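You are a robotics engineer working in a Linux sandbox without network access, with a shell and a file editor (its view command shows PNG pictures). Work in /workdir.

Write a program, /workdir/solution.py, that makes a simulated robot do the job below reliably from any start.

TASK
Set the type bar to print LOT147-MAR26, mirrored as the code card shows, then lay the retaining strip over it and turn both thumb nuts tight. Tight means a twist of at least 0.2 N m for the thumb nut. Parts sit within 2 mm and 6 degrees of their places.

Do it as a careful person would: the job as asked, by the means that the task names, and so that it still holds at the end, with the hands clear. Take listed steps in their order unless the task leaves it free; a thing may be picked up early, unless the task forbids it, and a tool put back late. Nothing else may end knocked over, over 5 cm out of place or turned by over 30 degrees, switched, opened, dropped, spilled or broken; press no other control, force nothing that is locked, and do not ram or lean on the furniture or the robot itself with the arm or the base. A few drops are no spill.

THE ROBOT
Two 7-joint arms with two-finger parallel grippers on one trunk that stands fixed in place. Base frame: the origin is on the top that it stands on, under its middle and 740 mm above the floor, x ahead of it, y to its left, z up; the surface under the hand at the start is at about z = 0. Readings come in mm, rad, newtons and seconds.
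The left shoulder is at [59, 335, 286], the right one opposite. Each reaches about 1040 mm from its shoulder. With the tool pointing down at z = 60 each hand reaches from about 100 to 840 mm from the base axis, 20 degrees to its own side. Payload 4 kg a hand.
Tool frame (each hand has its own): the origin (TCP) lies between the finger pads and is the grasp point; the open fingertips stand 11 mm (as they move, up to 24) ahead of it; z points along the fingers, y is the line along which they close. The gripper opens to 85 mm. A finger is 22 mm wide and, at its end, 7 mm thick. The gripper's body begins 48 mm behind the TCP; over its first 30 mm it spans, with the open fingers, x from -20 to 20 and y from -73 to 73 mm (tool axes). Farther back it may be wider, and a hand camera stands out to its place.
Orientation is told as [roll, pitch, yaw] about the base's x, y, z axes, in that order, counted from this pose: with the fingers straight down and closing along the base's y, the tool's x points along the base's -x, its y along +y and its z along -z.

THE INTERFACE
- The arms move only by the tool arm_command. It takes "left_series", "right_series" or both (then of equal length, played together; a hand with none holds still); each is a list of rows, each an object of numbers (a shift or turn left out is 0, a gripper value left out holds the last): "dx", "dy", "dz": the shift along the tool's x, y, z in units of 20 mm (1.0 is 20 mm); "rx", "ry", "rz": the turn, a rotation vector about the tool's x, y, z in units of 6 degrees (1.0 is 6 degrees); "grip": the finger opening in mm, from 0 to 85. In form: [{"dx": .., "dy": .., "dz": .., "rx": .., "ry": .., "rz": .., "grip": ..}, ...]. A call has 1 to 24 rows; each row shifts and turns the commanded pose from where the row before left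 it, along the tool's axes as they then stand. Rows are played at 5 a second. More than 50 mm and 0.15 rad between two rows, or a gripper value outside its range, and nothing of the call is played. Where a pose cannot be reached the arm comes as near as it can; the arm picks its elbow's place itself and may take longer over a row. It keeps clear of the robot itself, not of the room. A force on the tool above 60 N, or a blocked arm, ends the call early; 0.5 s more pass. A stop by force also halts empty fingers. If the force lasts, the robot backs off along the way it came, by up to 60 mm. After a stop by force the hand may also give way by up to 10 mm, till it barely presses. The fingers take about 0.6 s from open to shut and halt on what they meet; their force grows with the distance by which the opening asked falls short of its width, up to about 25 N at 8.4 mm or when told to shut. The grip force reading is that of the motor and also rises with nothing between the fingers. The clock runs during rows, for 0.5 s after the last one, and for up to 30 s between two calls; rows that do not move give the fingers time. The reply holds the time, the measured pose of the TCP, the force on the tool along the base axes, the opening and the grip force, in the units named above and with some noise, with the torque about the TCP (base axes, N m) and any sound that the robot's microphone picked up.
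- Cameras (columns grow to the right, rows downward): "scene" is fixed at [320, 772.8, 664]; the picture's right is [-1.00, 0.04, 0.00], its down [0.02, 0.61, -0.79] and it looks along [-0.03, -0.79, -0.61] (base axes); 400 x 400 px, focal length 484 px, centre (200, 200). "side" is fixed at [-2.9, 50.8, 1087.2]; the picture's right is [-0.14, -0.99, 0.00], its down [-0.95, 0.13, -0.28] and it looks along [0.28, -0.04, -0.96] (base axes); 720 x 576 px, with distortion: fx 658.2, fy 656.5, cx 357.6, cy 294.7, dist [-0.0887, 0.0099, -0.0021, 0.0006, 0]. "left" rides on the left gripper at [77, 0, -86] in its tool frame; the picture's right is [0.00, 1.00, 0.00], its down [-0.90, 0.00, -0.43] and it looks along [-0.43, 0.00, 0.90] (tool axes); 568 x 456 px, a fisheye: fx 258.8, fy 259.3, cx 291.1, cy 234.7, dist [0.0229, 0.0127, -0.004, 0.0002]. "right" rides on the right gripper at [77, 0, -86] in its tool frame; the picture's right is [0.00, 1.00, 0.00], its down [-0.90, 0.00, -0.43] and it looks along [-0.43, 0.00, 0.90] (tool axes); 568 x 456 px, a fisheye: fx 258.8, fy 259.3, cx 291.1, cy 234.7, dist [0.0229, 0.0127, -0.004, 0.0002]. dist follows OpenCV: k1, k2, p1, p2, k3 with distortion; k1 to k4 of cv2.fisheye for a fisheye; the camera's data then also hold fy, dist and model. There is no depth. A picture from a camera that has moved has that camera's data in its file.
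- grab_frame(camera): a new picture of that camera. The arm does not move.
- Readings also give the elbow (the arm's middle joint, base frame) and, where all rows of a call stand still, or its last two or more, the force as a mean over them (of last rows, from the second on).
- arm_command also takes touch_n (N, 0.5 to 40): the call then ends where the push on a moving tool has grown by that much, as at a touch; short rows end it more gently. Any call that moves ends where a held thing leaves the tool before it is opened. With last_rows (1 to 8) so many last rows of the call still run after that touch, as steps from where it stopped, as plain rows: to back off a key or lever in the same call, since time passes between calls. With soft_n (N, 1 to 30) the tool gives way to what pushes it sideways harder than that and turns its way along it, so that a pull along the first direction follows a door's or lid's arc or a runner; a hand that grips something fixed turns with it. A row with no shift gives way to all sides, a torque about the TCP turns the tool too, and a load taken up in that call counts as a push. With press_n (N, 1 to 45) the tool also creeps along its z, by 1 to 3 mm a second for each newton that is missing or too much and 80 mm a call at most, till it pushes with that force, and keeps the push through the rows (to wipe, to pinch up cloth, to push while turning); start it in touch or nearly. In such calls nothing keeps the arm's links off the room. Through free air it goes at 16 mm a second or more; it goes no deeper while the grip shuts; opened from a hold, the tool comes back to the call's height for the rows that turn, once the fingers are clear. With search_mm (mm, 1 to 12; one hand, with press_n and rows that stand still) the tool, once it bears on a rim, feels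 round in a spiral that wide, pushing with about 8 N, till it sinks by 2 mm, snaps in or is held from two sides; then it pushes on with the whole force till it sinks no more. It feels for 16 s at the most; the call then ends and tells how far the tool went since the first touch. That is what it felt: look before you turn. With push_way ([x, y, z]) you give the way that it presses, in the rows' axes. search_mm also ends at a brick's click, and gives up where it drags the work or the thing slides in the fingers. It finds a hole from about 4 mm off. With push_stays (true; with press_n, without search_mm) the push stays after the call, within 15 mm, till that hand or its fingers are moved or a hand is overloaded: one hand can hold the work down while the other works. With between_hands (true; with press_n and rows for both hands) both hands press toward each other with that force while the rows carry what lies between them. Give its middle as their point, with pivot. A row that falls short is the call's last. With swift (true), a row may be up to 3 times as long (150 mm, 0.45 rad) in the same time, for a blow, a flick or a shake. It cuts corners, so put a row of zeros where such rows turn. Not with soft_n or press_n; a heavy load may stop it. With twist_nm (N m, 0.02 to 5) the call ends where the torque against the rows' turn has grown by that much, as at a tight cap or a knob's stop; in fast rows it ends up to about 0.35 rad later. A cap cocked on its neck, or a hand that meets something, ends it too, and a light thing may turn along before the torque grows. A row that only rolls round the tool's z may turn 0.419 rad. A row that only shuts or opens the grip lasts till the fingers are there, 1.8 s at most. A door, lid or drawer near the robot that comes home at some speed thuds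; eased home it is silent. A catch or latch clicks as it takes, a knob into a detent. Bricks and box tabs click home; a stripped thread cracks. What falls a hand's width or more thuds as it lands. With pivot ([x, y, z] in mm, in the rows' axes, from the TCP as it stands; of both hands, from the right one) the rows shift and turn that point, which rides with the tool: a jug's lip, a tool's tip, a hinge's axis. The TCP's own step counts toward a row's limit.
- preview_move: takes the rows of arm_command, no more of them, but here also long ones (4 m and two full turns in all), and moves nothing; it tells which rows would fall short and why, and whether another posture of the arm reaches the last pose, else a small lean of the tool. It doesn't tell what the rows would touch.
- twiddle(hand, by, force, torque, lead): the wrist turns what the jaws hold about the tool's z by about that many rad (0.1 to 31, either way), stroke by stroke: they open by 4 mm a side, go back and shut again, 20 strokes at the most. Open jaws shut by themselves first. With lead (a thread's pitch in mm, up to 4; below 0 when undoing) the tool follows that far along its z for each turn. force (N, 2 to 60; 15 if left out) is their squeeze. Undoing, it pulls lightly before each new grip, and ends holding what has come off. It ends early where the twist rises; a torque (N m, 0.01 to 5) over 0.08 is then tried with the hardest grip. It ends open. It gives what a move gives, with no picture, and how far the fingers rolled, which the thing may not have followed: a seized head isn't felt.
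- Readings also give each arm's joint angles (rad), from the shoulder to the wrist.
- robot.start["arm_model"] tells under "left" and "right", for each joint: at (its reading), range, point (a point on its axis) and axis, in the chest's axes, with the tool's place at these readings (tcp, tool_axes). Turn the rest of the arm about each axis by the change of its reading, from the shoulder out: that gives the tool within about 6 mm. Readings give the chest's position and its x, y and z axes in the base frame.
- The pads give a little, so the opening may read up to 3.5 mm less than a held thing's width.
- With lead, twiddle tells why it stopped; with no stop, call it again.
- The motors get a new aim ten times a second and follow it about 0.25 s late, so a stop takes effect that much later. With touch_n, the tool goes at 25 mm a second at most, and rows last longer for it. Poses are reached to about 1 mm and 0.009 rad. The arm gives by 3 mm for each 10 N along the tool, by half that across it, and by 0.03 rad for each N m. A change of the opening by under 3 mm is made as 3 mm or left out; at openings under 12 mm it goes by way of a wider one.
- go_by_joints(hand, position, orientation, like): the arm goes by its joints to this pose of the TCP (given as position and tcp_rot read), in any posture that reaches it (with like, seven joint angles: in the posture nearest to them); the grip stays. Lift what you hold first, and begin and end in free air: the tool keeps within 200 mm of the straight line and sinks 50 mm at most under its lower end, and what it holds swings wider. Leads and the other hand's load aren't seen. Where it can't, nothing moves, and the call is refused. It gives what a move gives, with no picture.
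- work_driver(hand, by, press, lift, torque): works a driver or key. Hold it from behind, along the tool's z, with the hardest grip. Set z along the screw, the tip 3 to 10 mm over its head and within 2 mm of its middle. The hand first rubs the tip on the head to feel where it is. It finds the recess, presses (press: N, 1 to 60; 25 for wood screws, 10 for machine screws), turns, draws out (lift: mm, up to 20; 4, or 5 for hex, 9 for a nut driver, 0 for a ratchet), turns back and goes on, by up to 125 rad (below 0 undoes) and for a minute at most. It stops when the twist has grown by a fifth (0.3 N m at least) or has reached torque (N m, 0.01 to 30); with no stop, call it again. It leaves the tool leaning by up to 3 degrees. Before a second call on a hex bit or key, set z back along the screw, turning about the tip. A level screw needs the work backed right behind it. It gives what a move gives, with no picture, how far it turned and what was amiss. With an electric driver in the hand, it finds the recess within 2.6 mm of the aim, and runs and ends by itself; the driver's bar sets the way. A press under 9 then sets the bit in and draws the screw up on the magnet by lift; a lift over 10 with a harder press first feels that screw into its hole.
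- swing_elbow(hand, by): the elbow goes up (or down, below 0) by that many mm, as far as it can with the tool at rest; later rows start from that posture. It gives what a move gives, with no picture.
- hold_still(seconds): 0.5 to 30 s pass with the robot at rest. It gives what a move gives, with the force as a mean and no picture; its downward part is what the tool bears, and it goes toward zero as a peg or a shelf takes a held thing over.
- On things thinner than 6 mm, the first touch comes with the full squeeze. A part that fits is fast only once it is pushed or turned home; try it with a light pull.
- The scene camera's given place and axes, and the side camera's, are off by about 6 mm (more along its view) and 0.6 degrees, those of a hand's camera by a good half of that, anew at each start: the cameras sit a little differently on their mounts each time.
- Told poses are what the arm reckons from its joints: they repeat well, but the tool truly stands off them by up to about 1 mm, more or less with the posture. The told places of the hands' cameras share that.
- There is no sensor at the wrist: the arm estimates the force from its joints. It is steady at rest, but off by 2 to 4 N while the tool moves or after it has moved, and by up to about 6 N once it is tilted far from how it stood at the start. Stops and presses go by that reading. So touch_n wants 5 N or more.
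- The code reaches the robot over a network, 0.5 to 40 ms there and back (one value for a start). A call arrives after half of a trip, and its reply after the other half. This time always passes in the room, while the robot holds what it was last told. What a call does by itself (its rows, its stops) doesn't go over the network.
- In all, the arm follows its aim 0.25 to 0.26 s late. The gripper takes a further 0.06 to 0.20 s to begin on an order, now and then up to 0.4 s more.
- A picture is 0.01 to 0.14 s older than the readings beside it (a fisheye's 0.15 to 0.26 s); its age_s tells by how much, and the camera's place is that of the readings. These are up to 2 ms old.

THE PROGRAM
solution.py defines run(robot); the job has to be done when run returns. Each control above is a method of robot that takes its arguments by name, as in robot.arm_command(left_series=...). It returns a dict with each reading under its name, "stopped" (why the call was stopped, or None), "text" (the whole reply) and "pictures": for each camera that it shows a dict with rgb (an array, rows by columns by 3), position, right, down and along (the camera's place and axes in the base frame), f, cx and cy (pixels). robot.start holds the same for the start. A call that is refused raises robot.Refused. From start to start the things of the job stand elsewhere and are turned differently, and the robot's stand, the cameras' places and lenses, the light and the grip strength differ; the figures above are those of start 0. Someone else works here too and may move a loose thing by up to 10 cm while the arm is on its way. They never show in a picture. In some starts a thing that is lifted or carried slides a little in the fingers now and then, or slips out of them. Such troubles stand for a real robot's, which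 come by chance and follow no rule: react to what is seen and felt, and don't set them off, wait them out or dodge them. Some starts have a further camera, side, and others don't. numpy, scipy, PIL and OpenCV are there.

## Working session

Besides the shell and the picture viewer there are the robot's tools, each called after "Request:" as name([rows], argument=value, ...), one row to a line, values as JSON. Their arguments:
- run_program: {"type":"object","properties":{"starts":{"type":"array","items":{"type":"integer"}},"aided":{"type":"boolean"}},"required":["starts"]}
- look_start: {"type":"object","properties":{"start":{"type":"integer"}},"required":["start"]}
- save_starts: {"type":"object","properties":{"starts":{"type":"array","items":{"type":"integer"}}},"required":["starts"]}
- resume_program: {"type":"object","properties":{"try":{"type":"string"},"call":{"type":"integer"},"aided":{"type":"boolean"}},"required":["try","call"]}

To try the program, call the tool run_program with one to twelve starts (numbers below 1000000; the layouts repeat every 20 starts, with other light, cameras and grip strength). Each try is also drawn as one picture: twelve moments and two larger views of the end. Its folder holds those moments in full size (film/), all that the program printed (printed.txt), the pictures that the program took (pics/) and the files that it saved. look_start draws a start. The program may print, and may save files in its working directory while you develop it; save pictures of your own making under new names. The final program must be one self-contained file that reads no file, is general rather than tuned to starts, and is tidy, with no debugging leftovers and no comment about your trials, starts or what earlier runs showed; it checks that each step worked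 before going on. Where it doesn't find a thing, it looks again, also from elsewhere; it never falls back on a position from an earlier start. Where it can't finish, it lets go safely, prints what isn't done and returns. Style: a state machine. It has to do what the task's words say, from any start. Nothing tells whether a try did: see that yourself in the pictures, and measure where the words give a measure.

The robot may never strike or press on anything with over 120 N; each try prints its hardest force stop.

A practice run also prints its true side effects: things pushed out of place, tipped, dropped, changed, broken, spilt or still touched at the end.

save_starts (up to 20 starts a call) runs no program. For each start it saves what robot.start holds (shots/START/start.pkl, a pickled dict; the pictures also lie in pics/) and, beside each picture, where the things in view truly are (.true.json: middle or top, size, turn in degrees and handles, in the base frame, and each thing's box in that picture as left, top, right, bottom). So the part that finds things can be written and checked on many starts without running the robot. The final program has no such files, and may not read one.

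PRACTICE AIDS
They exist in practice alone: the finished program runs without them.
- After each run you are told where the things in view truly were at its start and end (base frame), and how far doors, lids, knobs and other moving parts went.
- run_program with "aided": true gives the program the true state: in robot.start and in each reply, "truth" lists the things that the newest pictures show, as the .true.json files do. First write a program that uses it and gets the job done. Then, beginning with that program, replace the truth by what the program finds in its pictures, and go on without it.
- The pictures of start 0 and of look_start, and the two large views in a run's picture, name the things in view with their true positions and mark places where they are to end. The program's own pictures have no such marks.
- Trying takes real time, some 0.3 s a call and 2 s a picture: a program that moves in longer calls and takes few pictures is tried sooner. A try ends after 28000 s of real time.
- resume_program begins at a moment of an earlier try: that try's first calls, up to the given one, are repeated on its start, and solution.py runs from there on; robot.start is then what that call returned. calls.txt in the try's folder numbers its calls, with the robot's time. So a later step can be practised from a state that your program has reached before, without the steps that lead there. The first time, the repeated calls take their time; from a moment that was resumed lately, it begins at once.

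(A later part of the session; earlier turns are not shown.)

```bash
cd /workdir; cat src/g_job.py; cat dev/hook.py; cat dev/exd.py; cat dev/lib.py; cat dev/ed.py; ls runs
```

```text
# ---------------------------------------------------------------- the job

MOST_TROUBLES = 24
TIGHT_TORQUE, TIGHT_PROOFS = 0.2, 6


class Job:
    """The state machine. Each state is a method that gives the next state, or None at the end."""

    def __init__(self, robot):
        self.robot = robot
        self.failures = (Trouble, robot.Refused, ValueError, cv2.error)
        self.arms = [Arm(name, robot) for name in ("left", "right")]
        self.scene = Scene(self.arms)
        self.planner = Planner(self.scene)
        self.arm, self.part, self.plan, self.held = self.arms[0], None, None, None
        self.troubles, self.doubts = 0, []

    def run(self):
        state = self.begin
        while state is not None:
            try:
                state = self.give_up() if self.troubles > MOST_TROUBLES else state()
            except self.failures as trouble:
                self.count_trouble(trouble)
                state = self.recover

    def count_trouble(self, what):
        print(what)
        self.troubles += 1
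        if self.part is not None:
            self.part.troubles += 1

    # -------- moves

    def travel(self, goal, opening=None):
        arm, load = self.arm, None
        if self.held is not None:
            load = (self.part.corners(self.held.place) - self.held.pose.p) @ self.held.pose.axes
        arm.move(self.planner.route(arm, goal, self.held.width if self.held else opening or arm.opening, load), opening)

    def park(self):
        if np.linalg.norm(self.arm.pose.p - self.arm.parking.p) > 20:
            self.travel(self.arm.parking)
        if self.arm.is_contorted:
            self.arm.straighten()

    def use(self, arm):
        if arm is not self.arm:
            self.park()
            self.arm = arm

    def view_from(self, pose, opening=None):
        self.travel(pose, opening)
        return self.arm.view()

    def view_of(self, point, height):
        """A view from above a point, by the arm on that side if it can."""
        for arm in sorted(self.arms, key=lambda arm: -arm.side * point[1] - 100 * (arm is self.arm)):
            for pose in self.planner.overlooks(arm, point, height, (90 * arm.side, 180, -90 * arm.side, 0)):
                self.use(arm)
                return self.view_from(pose, 60.0)
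        return None

    def take(self, grasp):
        """Comes down round the part and closes on it."""
        self.use(grasp.arm)
        part, arm = self.part, self.arm
        clear = max(12.0, part.high - part.tip_height + 6)
        self.travel(grasp.pose.raised(clear), grasp.width + part.finger_room)
        self.scene.failed_grasps.append(grasp.pose)
        if arm.lower(clear):
            if arm.pose.p[2] - grasp.pose.p[2] > 4:
                raise Trouble(f"the fingers touched something beside the {part.name}")
            arm.go(arm.pose.raised(1.0))
        if not -3.5 < arm.grip(0.0) - grasp.width < 2.0:
            raise Trouble(f"the fingers did not close on the {part.name}")
        self.scene.failed_grasps.pop()
        self.held = grasp

    def lift(self):
        rise = max(LOOSE_TOP + TRAVEL_GAP + 2 - self.held.place.p[2], 28.0)
        self.arm.move(line(self.arm.pose, self.arm.pose.raised(rise), 12.0))

    def let_go(self):
        self.arm.grip(self.held.width + self.part.release_room)
        self.held = None
        self.arm.move(line(self.arm.pose, self.arm.pose.raised(30.0), 15.0))

    def look_in_hand(self, allowed, adopt):
        """Checks that the part sits in the fingers as reckoned, within that much, and may adopt what is seen.
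        Every third try goes by the reckoning alone, in case that the light deceives."""
        view, expected = self.arm.view(), self.held.place_at(*self.arm.measured())
        seen = self.part.find_in_hand(view, expected) if self.part.troubles % 3 < 2 else None
        if seen is not None and apart(seen.p, expected.p) > allowed:
            raise Trouble(f"the {self.part.name} has shifted in the fingers")
        if seen is not None and adopt:
            self.held = replace(self.held, pose=self.arm.pose_reached(), place=seen)
        return view

    def sits_at(self, target):
        """Whether the part shows at that place, at a first or a second look."""
        pose, opening = self.plan.grasp.pose_for(target), self.plan.grasp.width + self.part.release_room
        looks = [pose.raised(45.0), replace(pose, p=pose.p + pose.axes @ [0.0, 30.0, -75.0])]
        return any(self.part.sits_at(self.view_from(look, opening), target) for look in looks)

    def stroke(self, start, turn_a_row):
        """Turns the nut clockwise, by little enough for the fingers to pass the end slug, and goes back open."""
        nut, end = self.part, replace(start, yaw=start.yaw - self.part.swing)
        self.arm.move([start, 0.0, *line(start, end, turn=turn_a_row), end, NUT_WIDE + nut.release_room,
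                       *line(end, start, turn=23.5)], free=False)

    def nut_resists(self, start):
        """Whether a stroke meets the twist of a tight nut."""
        nut, arm = self.part, self.arm
        if abs(arm.grip(0.0) - NUT_WIDE) > 3.5:
            raise Trouble(f"the fingers did not close on the {nut.name}")
        resisted = arm.roll(-nut.swing, TIGHT_TORQUE)
        arm.move([NUT_WIDE + nut.release_room, *line(arm.pose, start), start, start])
        return resisted

    # -------- states: finding things

    def begin(self):
        for arm in self.arms:
            learn_colours(arm.view(self.robot.start["pictures"][arm.name]))
        self.use(self.arms[1])
        self.park()
        return self.survey

    def survey(self):
        """Looks over the whole table, each hand over its half."""
        views, self.plan = [], None
        for arm in sorted(self.arms, key=lambda arm: arm is not self.arm):
            self.use(arm)
            shift = 40.0 * (self.troubles % 3 - 1) if self.troubles else 0.0
            for y in (150.0 + shift, 380.0 + shift):
                pose = arm.wound(Pose(np.array([340.0, y * arm.side, 290.0]), 90 * arm.side))
                views.append(self.view_from(arm.eased(pose), 85.0))
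        self.scene.survey(views)
        return self.calibrate

    def calibrate(self):
        """Lets each hand look at the empty bar from several sides, to learn its camera's mount and the bar's place."""
        bar = self.scene.bar
        for arm in sorted((arm for arm in self.arms if arm.bar is None), key=lambda arm: arm is not self.arm):
            self.use(arm)
            sides = [(110, 90 * arm.side), (-20, 90 * arm.side), (-20, 180), (-90, -90 * arm.side)]
            poses = [arm.eased(arm.wound(Pose(bar.p + [0.0, y * arm.side, 115.0], yaw))) for y, yaw in sides]
            views = [self.view_from(pose, 60.0) for pose in poses]
            mount, place, share = calibrate(views[2:] + views[:2], bar)
            if share < 0.7:
                raise Trouble(f"the {arm.name} camera's views of the bar do not agree")
            arm.eye.mount, arm.bar = mount, place
            self.scene.bar = place
        return self.choose_part

    def choose_part(self):
        self.part, self.plan = next((part for part in self.scene.steps if not part.done), None), None
        if self.part is None:
            return self.finish
        if self.arm.is_contorted:
            self.park()
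        if self.part.place is not None:
            return self.find_part
        if isinstance(self.part, Slug) and self.scene.specks + self.scene.lumps:
            return self.search if self.scene.specks else self.examine
        raise Trouble(f"the {self.part.name} is not in sight")

    def search(self):
        """Reads the next group of specks. One that shows no sign is kept as a lump."""
        specks = self.scene.specks
        groups = [[other for other in specks if apart(other, speck) < 110] for speck in specks]
        centre = np.mean(max(groups, key=len), axis=0) * [1, 1, 0] + (TRAY_FLOOR + GLYPH_Z) * UP
        view = self.view_of(centre, 125.0)
        self.scene.lumps.append(specks.pop(np.argmin([apart(speck, centre) for speck in specks])))
        if view is not None:
            self.scene.read_slugs(view, centre)
        return self.choose_part

    def examine(self):
        """Looks from two sides at a lump, which may be a fallen slug."""
        lump = self.scene.lumps.pop()
        views = [self.view_of(lump + [0.0, aside, 0.0], 110.0) for aside in (-50.0, 50.0)]
        views = [view for view in views if view is not None]
        for view in views:
            self.scene.read_slugs(view, lump * [1, 1, 0] + (TRAY_FLOOR + GLYPH_Z) * UP)
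        fallen = Fallen.slug_in(views, lump, self.scene.floors(lump)) if views and self.part.place is None else None
        if fallen is None or (fallen.is_upright and fallen.place.p[2] <= TRAY_FLOOR):
            return self.choose_part
        self.count_trouble("a slug has fallen")
        self.scene.lumps = [other for other in self.scene.lumps if apart(other, fallen.place.p) > 25]
        self.part = fallen
        return self.pick_up

    def find_part(self):
        """Looks at the part from above and then from where the hand comes down, which gives its height too."""
        part, expected = self.part, self.part.place
        grasp = self.planner.plan(part, self.arm).grasp
        self.use(grasp.arm)
        first = self.view_from(self.planner.first_look(part, grasp), grasp.width + part.finger_room)
        if not part.sight(first, self.scene):
            raise Trouble(f"the {part.name} is no longer where it was")
        if apart(part.place.p, expected.p) > 30:
            self.count_trouble(f"the {part.name} has moved")
            return self.find_part
        grasp = self.planner.plan(part, self.arm).grasp
        second = self.view_from(self.planner.second_look(part, self.arm, grasp, first))
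        place = part.measure(first, second)
        if place is None:
            self.count_trouble(f"the {part.name} has moved")
            return self.find_part
        part.place = place
        if isinstance(part, Nut) and part.is_upside_down([first, second]):
            self.count_trouble(f"the {part.name} lies upside down")
            self.part, part.place = Fallen(NUT_UPSIDE_DOWN, place), None
        return self.pick_up

    # -------- states: moving things

    def pick_up(self):
        plan = self.planner.plan(self.part, self.arm)
        self.take(plan.grasp)
        self.plan = plan
        if plan.final:
            self.look_in_hand(6.0, adopt=not isinstance(self.part, Nut))
        self.lift()
        return self.carry if plan.final else self.set_down

    def carry(self):
        """Brings the part over its place and looks how it sits in the fingers."""
        part, arm, target = self.part, self.arm, self.plan.target
        self.travel(self.held.pose_for(target).raised(HOVER - target.p[2]))
        view = self.look_in_hand(part.play, adopt=isinstance(part, Strip))
        if isinstance(part, Slug):
            shift = fit_bar(view, arm.bar, CODE.index(part.sign) + 2).p - arm.bar.p
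            self.plan = replace(self.plan, target=Place(target.p + shift, target.yaw))
        return self.put_in

    def put_in(self):
        """Lowers the part into its place, feeling for the way in where it meets a rim."""
        part, arm = self.part, self.arm
        seated = self.held.pose_for(self.plan.target)
        above = part.rim - part.seat + 4
        arm.go(seated.raised(above), step=10.0)
        touched = arm.lower(0.0, above + 3)
        if touched and arm.pose.p[2] - seated.p[2] > part.seat_doubt:
            arm.feel_in(8, 3)
        if abs(arm.pose.p[2] - seated.p[2]) > part.seat_doubt + 2:
            raise Trouble(f"the {part.name} did not go in")
        if isinstance(part, Nut):
            return self.run_down
        self.let_go()
        return self.check_seat

    def check_seat(self):
        """Looks whether the part sits in its place. A nut that does is taken again to be run down."""
        part, target = self.part, self.plan.target
        if not self.sits_at(target):
            self.count_trouble(f"the {part.name} is not in its place")
            return self.survey
        if isinstance(part, Nut):
            seated = self.plan.grasp.pose_for(target)
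            self.travel(seated.raised(16.0))
            if self.arm.lower(16.0):
                raise Trouble(f"the fingers touched something beside the {part.name}")
            return self.run_down
        part.place, part.done = target, True
        return self.choose_part

    def run_down(self):
        """Turns the nut down its free thread, with the hand following it."""
        nut, self.held = self.part, None
        free_thread, sink = nut.seat - BAR_TOP - STRIP_THICK, THREAD_PITCH * nut.swing / 360
        start = Pose(np.r_[self.arm.pose.p[:2], self.plan.grasp.pose_for(self.plan.target).p[2]], self.arm.pose.yaw)
        for count in range(1, math.ceil(free_thread / sink) + 3):
            self.stroke(start.raised(-min(count * sink, free_thread)), 23.5)
        return self.tighten

    def tighten(self):
        """Goes on with slow strokes till the nut has resisted with the full twist again and again."""
        nut, start, proofs = self.part, self.arm.pose, 0
        for _ in range(30):
            proofs += self.nut_resists(start)
            self.stroke(start, 4.5)
            self.stroke(start, 4.5)
            if proofs == TIGHT_PROOFS:
                break
        else:
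            self.doubts.append(f"the {nut.name} is not proved tight")
        self.arm.move(line(start, start.raised(35.0), 15.0))
        nut.place, nut.done = self.plan.target, True
        return self.choose_part

    def set_down(self):
        """Stands the part on a free spot, from which it is taken anew."""
        part, target = self.part, self.plan.target
        self.travel(self.held.pose_for(target).raised(16.0))
        self.arm.lower(10.0, 12.0)
        self.let_go()
        part.place, self.plan = target, None
        if isinstance(part, Fallen):
            return self.survey if part.is_upright else self.turn_over
        return self.find_part

    def turn_over(self):
        """Takes a fallen part with the hand tilted, to set it down in its next posture."""
        arm = self.planner.turning_arm(self.part, self.arm)
        if arm is None:
            raise Trouble(f"no hand can stand the {self.part.name} up")
        grasp, following, turned = self.part.turning(arm)
        self.take(grasp)
        self.lift()
        self.part, self.held, self.plan = following, turned, Plan(0.0, turned, turned.place, False)
        return self.set_down

    # -------- states: troubles and the end

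    def holds_part(self):
        return self.held is not None and abs(self.arm.grip(0.0) - self.held.width) < 4

    def free_hand(self):
        arm, self.held = self.arm, None
        arm.grip(min(85.0, max(arm.opening, arm.value("gripper_width") + 8)))
        arm.go(arm.pose.at_least(100.0), step=15.0)

    def recover(self):
        """Sets down what the hand still holds; else frees the hand and looks where things are now."""
        arm = self.arm
        if self.holds_part():
            arm.go(arm.pose.raised(max(0.0, HOVER - self.held.place_at(*arm.measured()).p[2])), step=15.0)
            self.plan = self.planner.to_spot(self.part, [self.held], arm) or Plan(0.0, self.held, self.part.place, False)
            return self.set_down
        self.free_hand()
        return self.check_seat if self.plan is not None and self.plan.final else self.survey

    def give_up(self):
        """Lets go only of what has a support: a free spot, or else whatever lies below."""
        with suppress(*self.failures):
            if self.recover() == self.set_down:
                self.set_down()
        with suppress(*self.failures):
            if self.holds_part():
                self.arm.lower(self.arm.pose.p[2])
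            self.free_hand()
        return self.finish()

    def finish(self):
        with suppress(*self.failures):
            self.park()
        missing = [f"the {part.name} is not in place" for part in self.scene.steps if not part.done] + self.doubts
        print("Not done: " + ", ".join(missing) if missing else "Done: the type is set and clamped.")
        return None


def run(robot):
    Job(robot).run()


# ---- development hook
import pickle as _pickle, time as _time
_count = [0]
_tag = [""]
_truth = [None]


def _view(self, picture=None):
    truth = self.robot.start.get("truth")
    if picture is None:
        reply = self.robot.grab_frame(camera=self.name)
        picture, truth = reply["pictures"][self.name], reply.get("truth")
    _truth[0] = truth
    tcp, tool = self.measured()
    pic = dict(picture)
    pic["rgb"] = cv2.imencode(".png", np.asarray(picture["rgb"]))[1]
    _pickle.dump(dict(picture=pic, arm=self.name, tcp=tcp, tool=tool, opening=self.value("gripper_width"), truth=truth,
                      tag=_tag[0], mount=self.eye.mount.copy(), wood=self.eye.wood, paper=self.eye.paper,
                      time=self.reading["time"]), open(f"view_{_count[0]:03d}.pkl", "wb"))
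    _count[0] += 1
    return View(picture, self.eye, tcp, tool, self.value("gripper_width"))


Arm.view = _view
_log = open("log.txt", "w")


def log(*a):
    print(*a, file=_log, flush=True)


def _f(x, n=1):
    if isinstance(x, Place):
        return f"{np.round(x.p, n).tolist()}@{x.yaw:.{n}f}"
    if isinstance(x, Pose):
        return f"{np.round(x.p, n).tolist()}@{x.yaw:.{n}f}" + (f"t{x.tilt:.0f}" if abs(x.tilt) > 1 else "")
    return str(x)


_NAMES = dict(zip('LOT147-MAR2635F', 'letter l,letter o,letter t,figure one,figure four,figure seven,dash,letter m,letter a,letter r,figure two,figure six,figure three,figure five,letter f'.split(',')))


def _true(part):
    if isinstance(part, Fallen):
        return [(t["name"], t["centre"], t["yaw"], t.get("tilt")) for t in _truth[0] or [] if apart(t["centre"], part.place.p) < 30]
    key = _NAMES[part.sign] + " slug" if isinstance(part, Slug) else "retaining strip" if isinstance(part, Strip) else "nut"
    return [(t["centre"], t["yaw"], t.get("tilt")) for t in _truth[0] or [] if key in t["name"]]


class _Spy:
    def __init__(self, robot):
        self._r, self.start, self.Refused, self.n = robot, robot.start, robot.Refused, 0

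    def __getattr__(self, name):
        def call(**kw):
            self.n += 1
            r = getattr(self._r, name)(**kw)
            if name == "grab_frame" and self.n < 6:
                log("grab keys", list(r))
            if name != "grab_frame":
                h = kw.get("hand") or ("left" if "left_series" in kw else "right")
                extra = {k: v for k, v in r.items() if not k.startswith(("left_", "right_", "chest", "text", "time", "stopped", "pictures", "truth")) and "joints allow" not in k and "head pan" not in k}
                q = r[h + "_joint angles"]
                if r["stopped"] or extra or name == "go_by_joints" or max(abs(q[0]), abs(q[2]), abs(q[6])) > 2.9 or r[h + "_elbow"][2] < 400:
                    log("      call", self.n, name, h[0], r[h + "_position"], "F", r[h + "_ft_force"], "w", r[h + "_gripper_width"], (r["stopped"] or "").replace("the force on the tool changed by as much as was asked; the commanded pose now lies on the row's line, as far along as the tool got", "TOUCH"), extra or "",
                        ("q", q, r[h + "_elbow"]) if max(abs(q[0]), abs(q[2]), abs(q[6])) > 2.9 or r[h + "_elbow"][2] < 500 else "")
            return r
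        return call


def _wrap(name):
    inner = getattr(Job, name)

    def state(self):
        _tag[0] = name + ":" + (self.part.name if self.part else "")
        n0, v0, c0 = self.robot.n, _count[0], _time.process_time()
        before = self.held
        try:
            return inner(self)
        except Exception as e:
            log("   !!", repr(e) if isinstance(e, Trouble) else __import__("traceback").format_exc()[-700:])
            raise
        finally:
            more = ""
            if name == "calibrate":
                more = [(a.name, np.round(a.eye.mount * [1, 1, 1, 57.3, 57.3, 57.3], 2).tolist(), _f(a.bar, 2)) for a in self.arms]
            if name == "survey":
                more = f"bar {_f(self.scene.bar)} strip {_f(self.scene.strip.place)} nuts {[_f(n.place) for n in self.scene.nuts]} specks {len(self.scene.specks)}"
            if name == "search":
                more = "".join(s for s, p in self.scene.slugs.items() if p.place is not None) + f" specks {len(self.scene.specks)} lumps {[np.round(l[:2]).tolist() for l in self.scene.lumps]}"
            if name in ("find_part", "check_seat"):
                more = f"{_f(self.part.place)} true {_true(self.part)}"
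            if name in ("examine", "set_down", "turn_over") and isinstance(self.part, Fallen):
                more = f"{self.part.posture.leans} {_f(self.part.place)} {_f(self.arm.pose)} q {self.arm.value('joint angles')} true {_true(self.part)}"
            if name == "tighten":
                more = "".join(_proofs); _proofs.clear()
                self.arm.view(); more += f" true {_true(self.part)}"
            if name == "pick_up" and self.plan:
                more = f"{_f(self.plan.grasp.pose)} final {self.plan.final} w {self.arm.value('gripper_width')}"
            log(f"{n0} v{v0} t{self.arm.reading['time']:.0f} c{_time.process_time() - c0:.0f}", self.arm.name[0], _tag[0], more)
    state.__name__ = name
    setattr(Job, name, state)


_proofs = []


def _spy(owner, name, tell):
    inner = getattr(owner, name) if not isinstance(owner, dict) else owner[name]

    def outer(*a, **k):
        r = inner(*a, **k)
        tell(r, *a)
        return r
    if isinstance(owner, dict):
        owner[name] = outer
    else:
        setattr(owner, name, outer)


for _c in (Slug, Strip, Nut):
    _spy(_c, "find_in_hand", lambda r, s, v, e: log(f"      in hand exp {_f(e)} moved {r and np.round((r.p - e.p) @ v.tool, 2).tolist()} {r and round(wrapped(r.yaw - e.yaw), 1)} true {_true(s)}"))
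    _spy(_c, "sits_at", lambda r, s, v, e: log(f"      sits {r} target {_f(e)} seen {_f(s.find_near(v, e))}"))
_spy(Job, "nut_resists", lambda r, *a: _proofs.append("X" if r else "."))
_spy(globals(), "unevenness", lambda r, *a: log(f"      unevenness {r:.3f}"))
_spy(globals(), "fit_silhouette", lambda r, *a: log(f"      silhouette {r[0]:.0f} {r[1]:.2f} {r[2]} {_f(r[3])}"))
_spy(globals(), "fit_strip", lambda r, *a: log(f"      strip {_f(r[0])} {np.round(r[1], 1)} {r[2]:.2f}"))
for _name in "recover survey calibrate search examine find_part pick_up carry put_in check_seat set_down turn_over run_down tighten give_up finish".split():
    _wrap(_name)


def run(robot):
    Job(_Spy(robot)).run()


_begin, _carry = Job.begin, Job.carry
_rng = np.random.default_rng(int(abs(__import__("time").time() * 1000)) % 100000)
_dropped = {}


def _b(self):
    self.scene.steps = self.scene.steps[:3] + self.scene.steps[-3:-1]
    return _begin(self)


def _c(self):
    part, arm = self.part, self.arm
    if isinstance(part, Strip) or _dropped.get(part.name, 0) >= (2 if isinstance(part, Nut) else 1):
        return _carry(self)
    _dropped[part.name] = _dropped.get(part.name, 0) + 1
    goal = self.held.pose_for(self.plan.target).raised(HOVER - self.plan.target.p[2])
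    route = self.planner.route(arm, goal, self.held.width)
    start = arm.pose
    far = _rng.uniform(60, 130)
    k = next((i for i, p in enumerate(route) if apart(p.p, start.p) > far), len(route) // 2)
    log("   DROP at", _f(route[k]))
    if k > 1:
        arm.move(route[:k - 1])
    arm.move(route[max(0, k - 1):k + 4], 45.0)
    raise Trouble("dropped on purpose")


Job.begin, Job.carry = _b, _c
import sys,pickle,glob,json,numpy as np,cv2,types,os
sys.path.insert(0,'/workdir/dev')
from vw import sheet,load
def build():
    src=''.join(open(f).read() for f in sorted(glob.glob('/workdir/src/[a-y]_*.py')))
    open('/workdir/dev/sol.py','w').write(src)
build()
import sol
from sol import *
def tool_of(rpy): return Rotation.from_euler('xyz',rpy).as_matrix()@TOOL_DOWN
def start_views(i):
    s=pickle.load(open(f'/workdir/shots/{i}/start.pkl','rb'))
    V=[View(s['pictures'][h],Eye(),np.array(s[h+'_position']),tool_of(s[h+'_tcp_rot']),85) for h in('left','right')]
    T={}
    for f in glob.glob(f'/workdir/shots/{i}/pics/*.true.json'):
        for t in json.load(open(f))['things']: T[t['name']+str(t['centre'])*('nut' in t['name'])]=t
    return s,V,T
NAMES=dict(zip('letter l,letter o,letter t,figure one,figure four,figure seven,dash,letter m,letter a,letter r,figure two,figure six,figure three,figure five,letter f'.split(','),'LOT147-MAR2635F'))
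def load_view(path,eye=None):
    d=pickle.load(open(path,'rb')); pic=dict(d['picture']); pic['rgb']=cv2.imdecode(pic['rgb'],cv2.IMREAD_UNCHANGED)
    if eye is None:
        eye=Eye(); eye.mount=d['mount']; eye.wood=d['wood']; eye.paper=d['paper']
    v=View(pic,eye,d['tcp'],d['tool'],d['opening']); v.rgb=pic['rgb']; v.truth=d['truth']; v.tag=d['tag']; v.arm=d['arm']; v.time=d['time']
    return v
def run_views(run,shared=True):
    eyes={'left':Eye(),'right':Eye()}; out=[]
    for f in sorted(glob.glob(f'/workdir/runs/{run}/view_*.pkl')):
        arm=pickle.load(open(f,'rb'))['arm']
        out.append(load_view(f,eyes[arm] if shared else None))
    return out
def truth_of(views):
    T={}
    for v in views:
        for t in v.truth or []: T[t['name']+str([round(c/20) for c in t['centre']])*('nut' in t['name'])]=t
    return T
def sub(p,*pairs):
    p='/workdir/src/'+p; s=open(p).read()
    for a,b in zip(pairs[::2],pairs[1::2]):
        assert s.count(a)==1,(s.count(a),a)
        s=s.replace(a,b)
    open(p,'w').write(s)
002_start3
003_start0
004_start0
005_start0
006_start0
007_start0
008_start0
009_start0
010_start0
011_start0
012_start20
012_start21
012_start22
012_start23
012_start24
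012_start25
012_start26
012_start27
012_start28
012_start29
013_start42
014_start41
014_start42
014_start43
014_start48
015_start41
015_start44
015_start45
015_start46
015_start47
015_start49
015_start50
015_start51
015_start52
015_start53
015_start54
015_start55
016_start49
016_start52
017_start52
018_start52
019_start52
020_start60
020_start61
020_start62
020_start63
```

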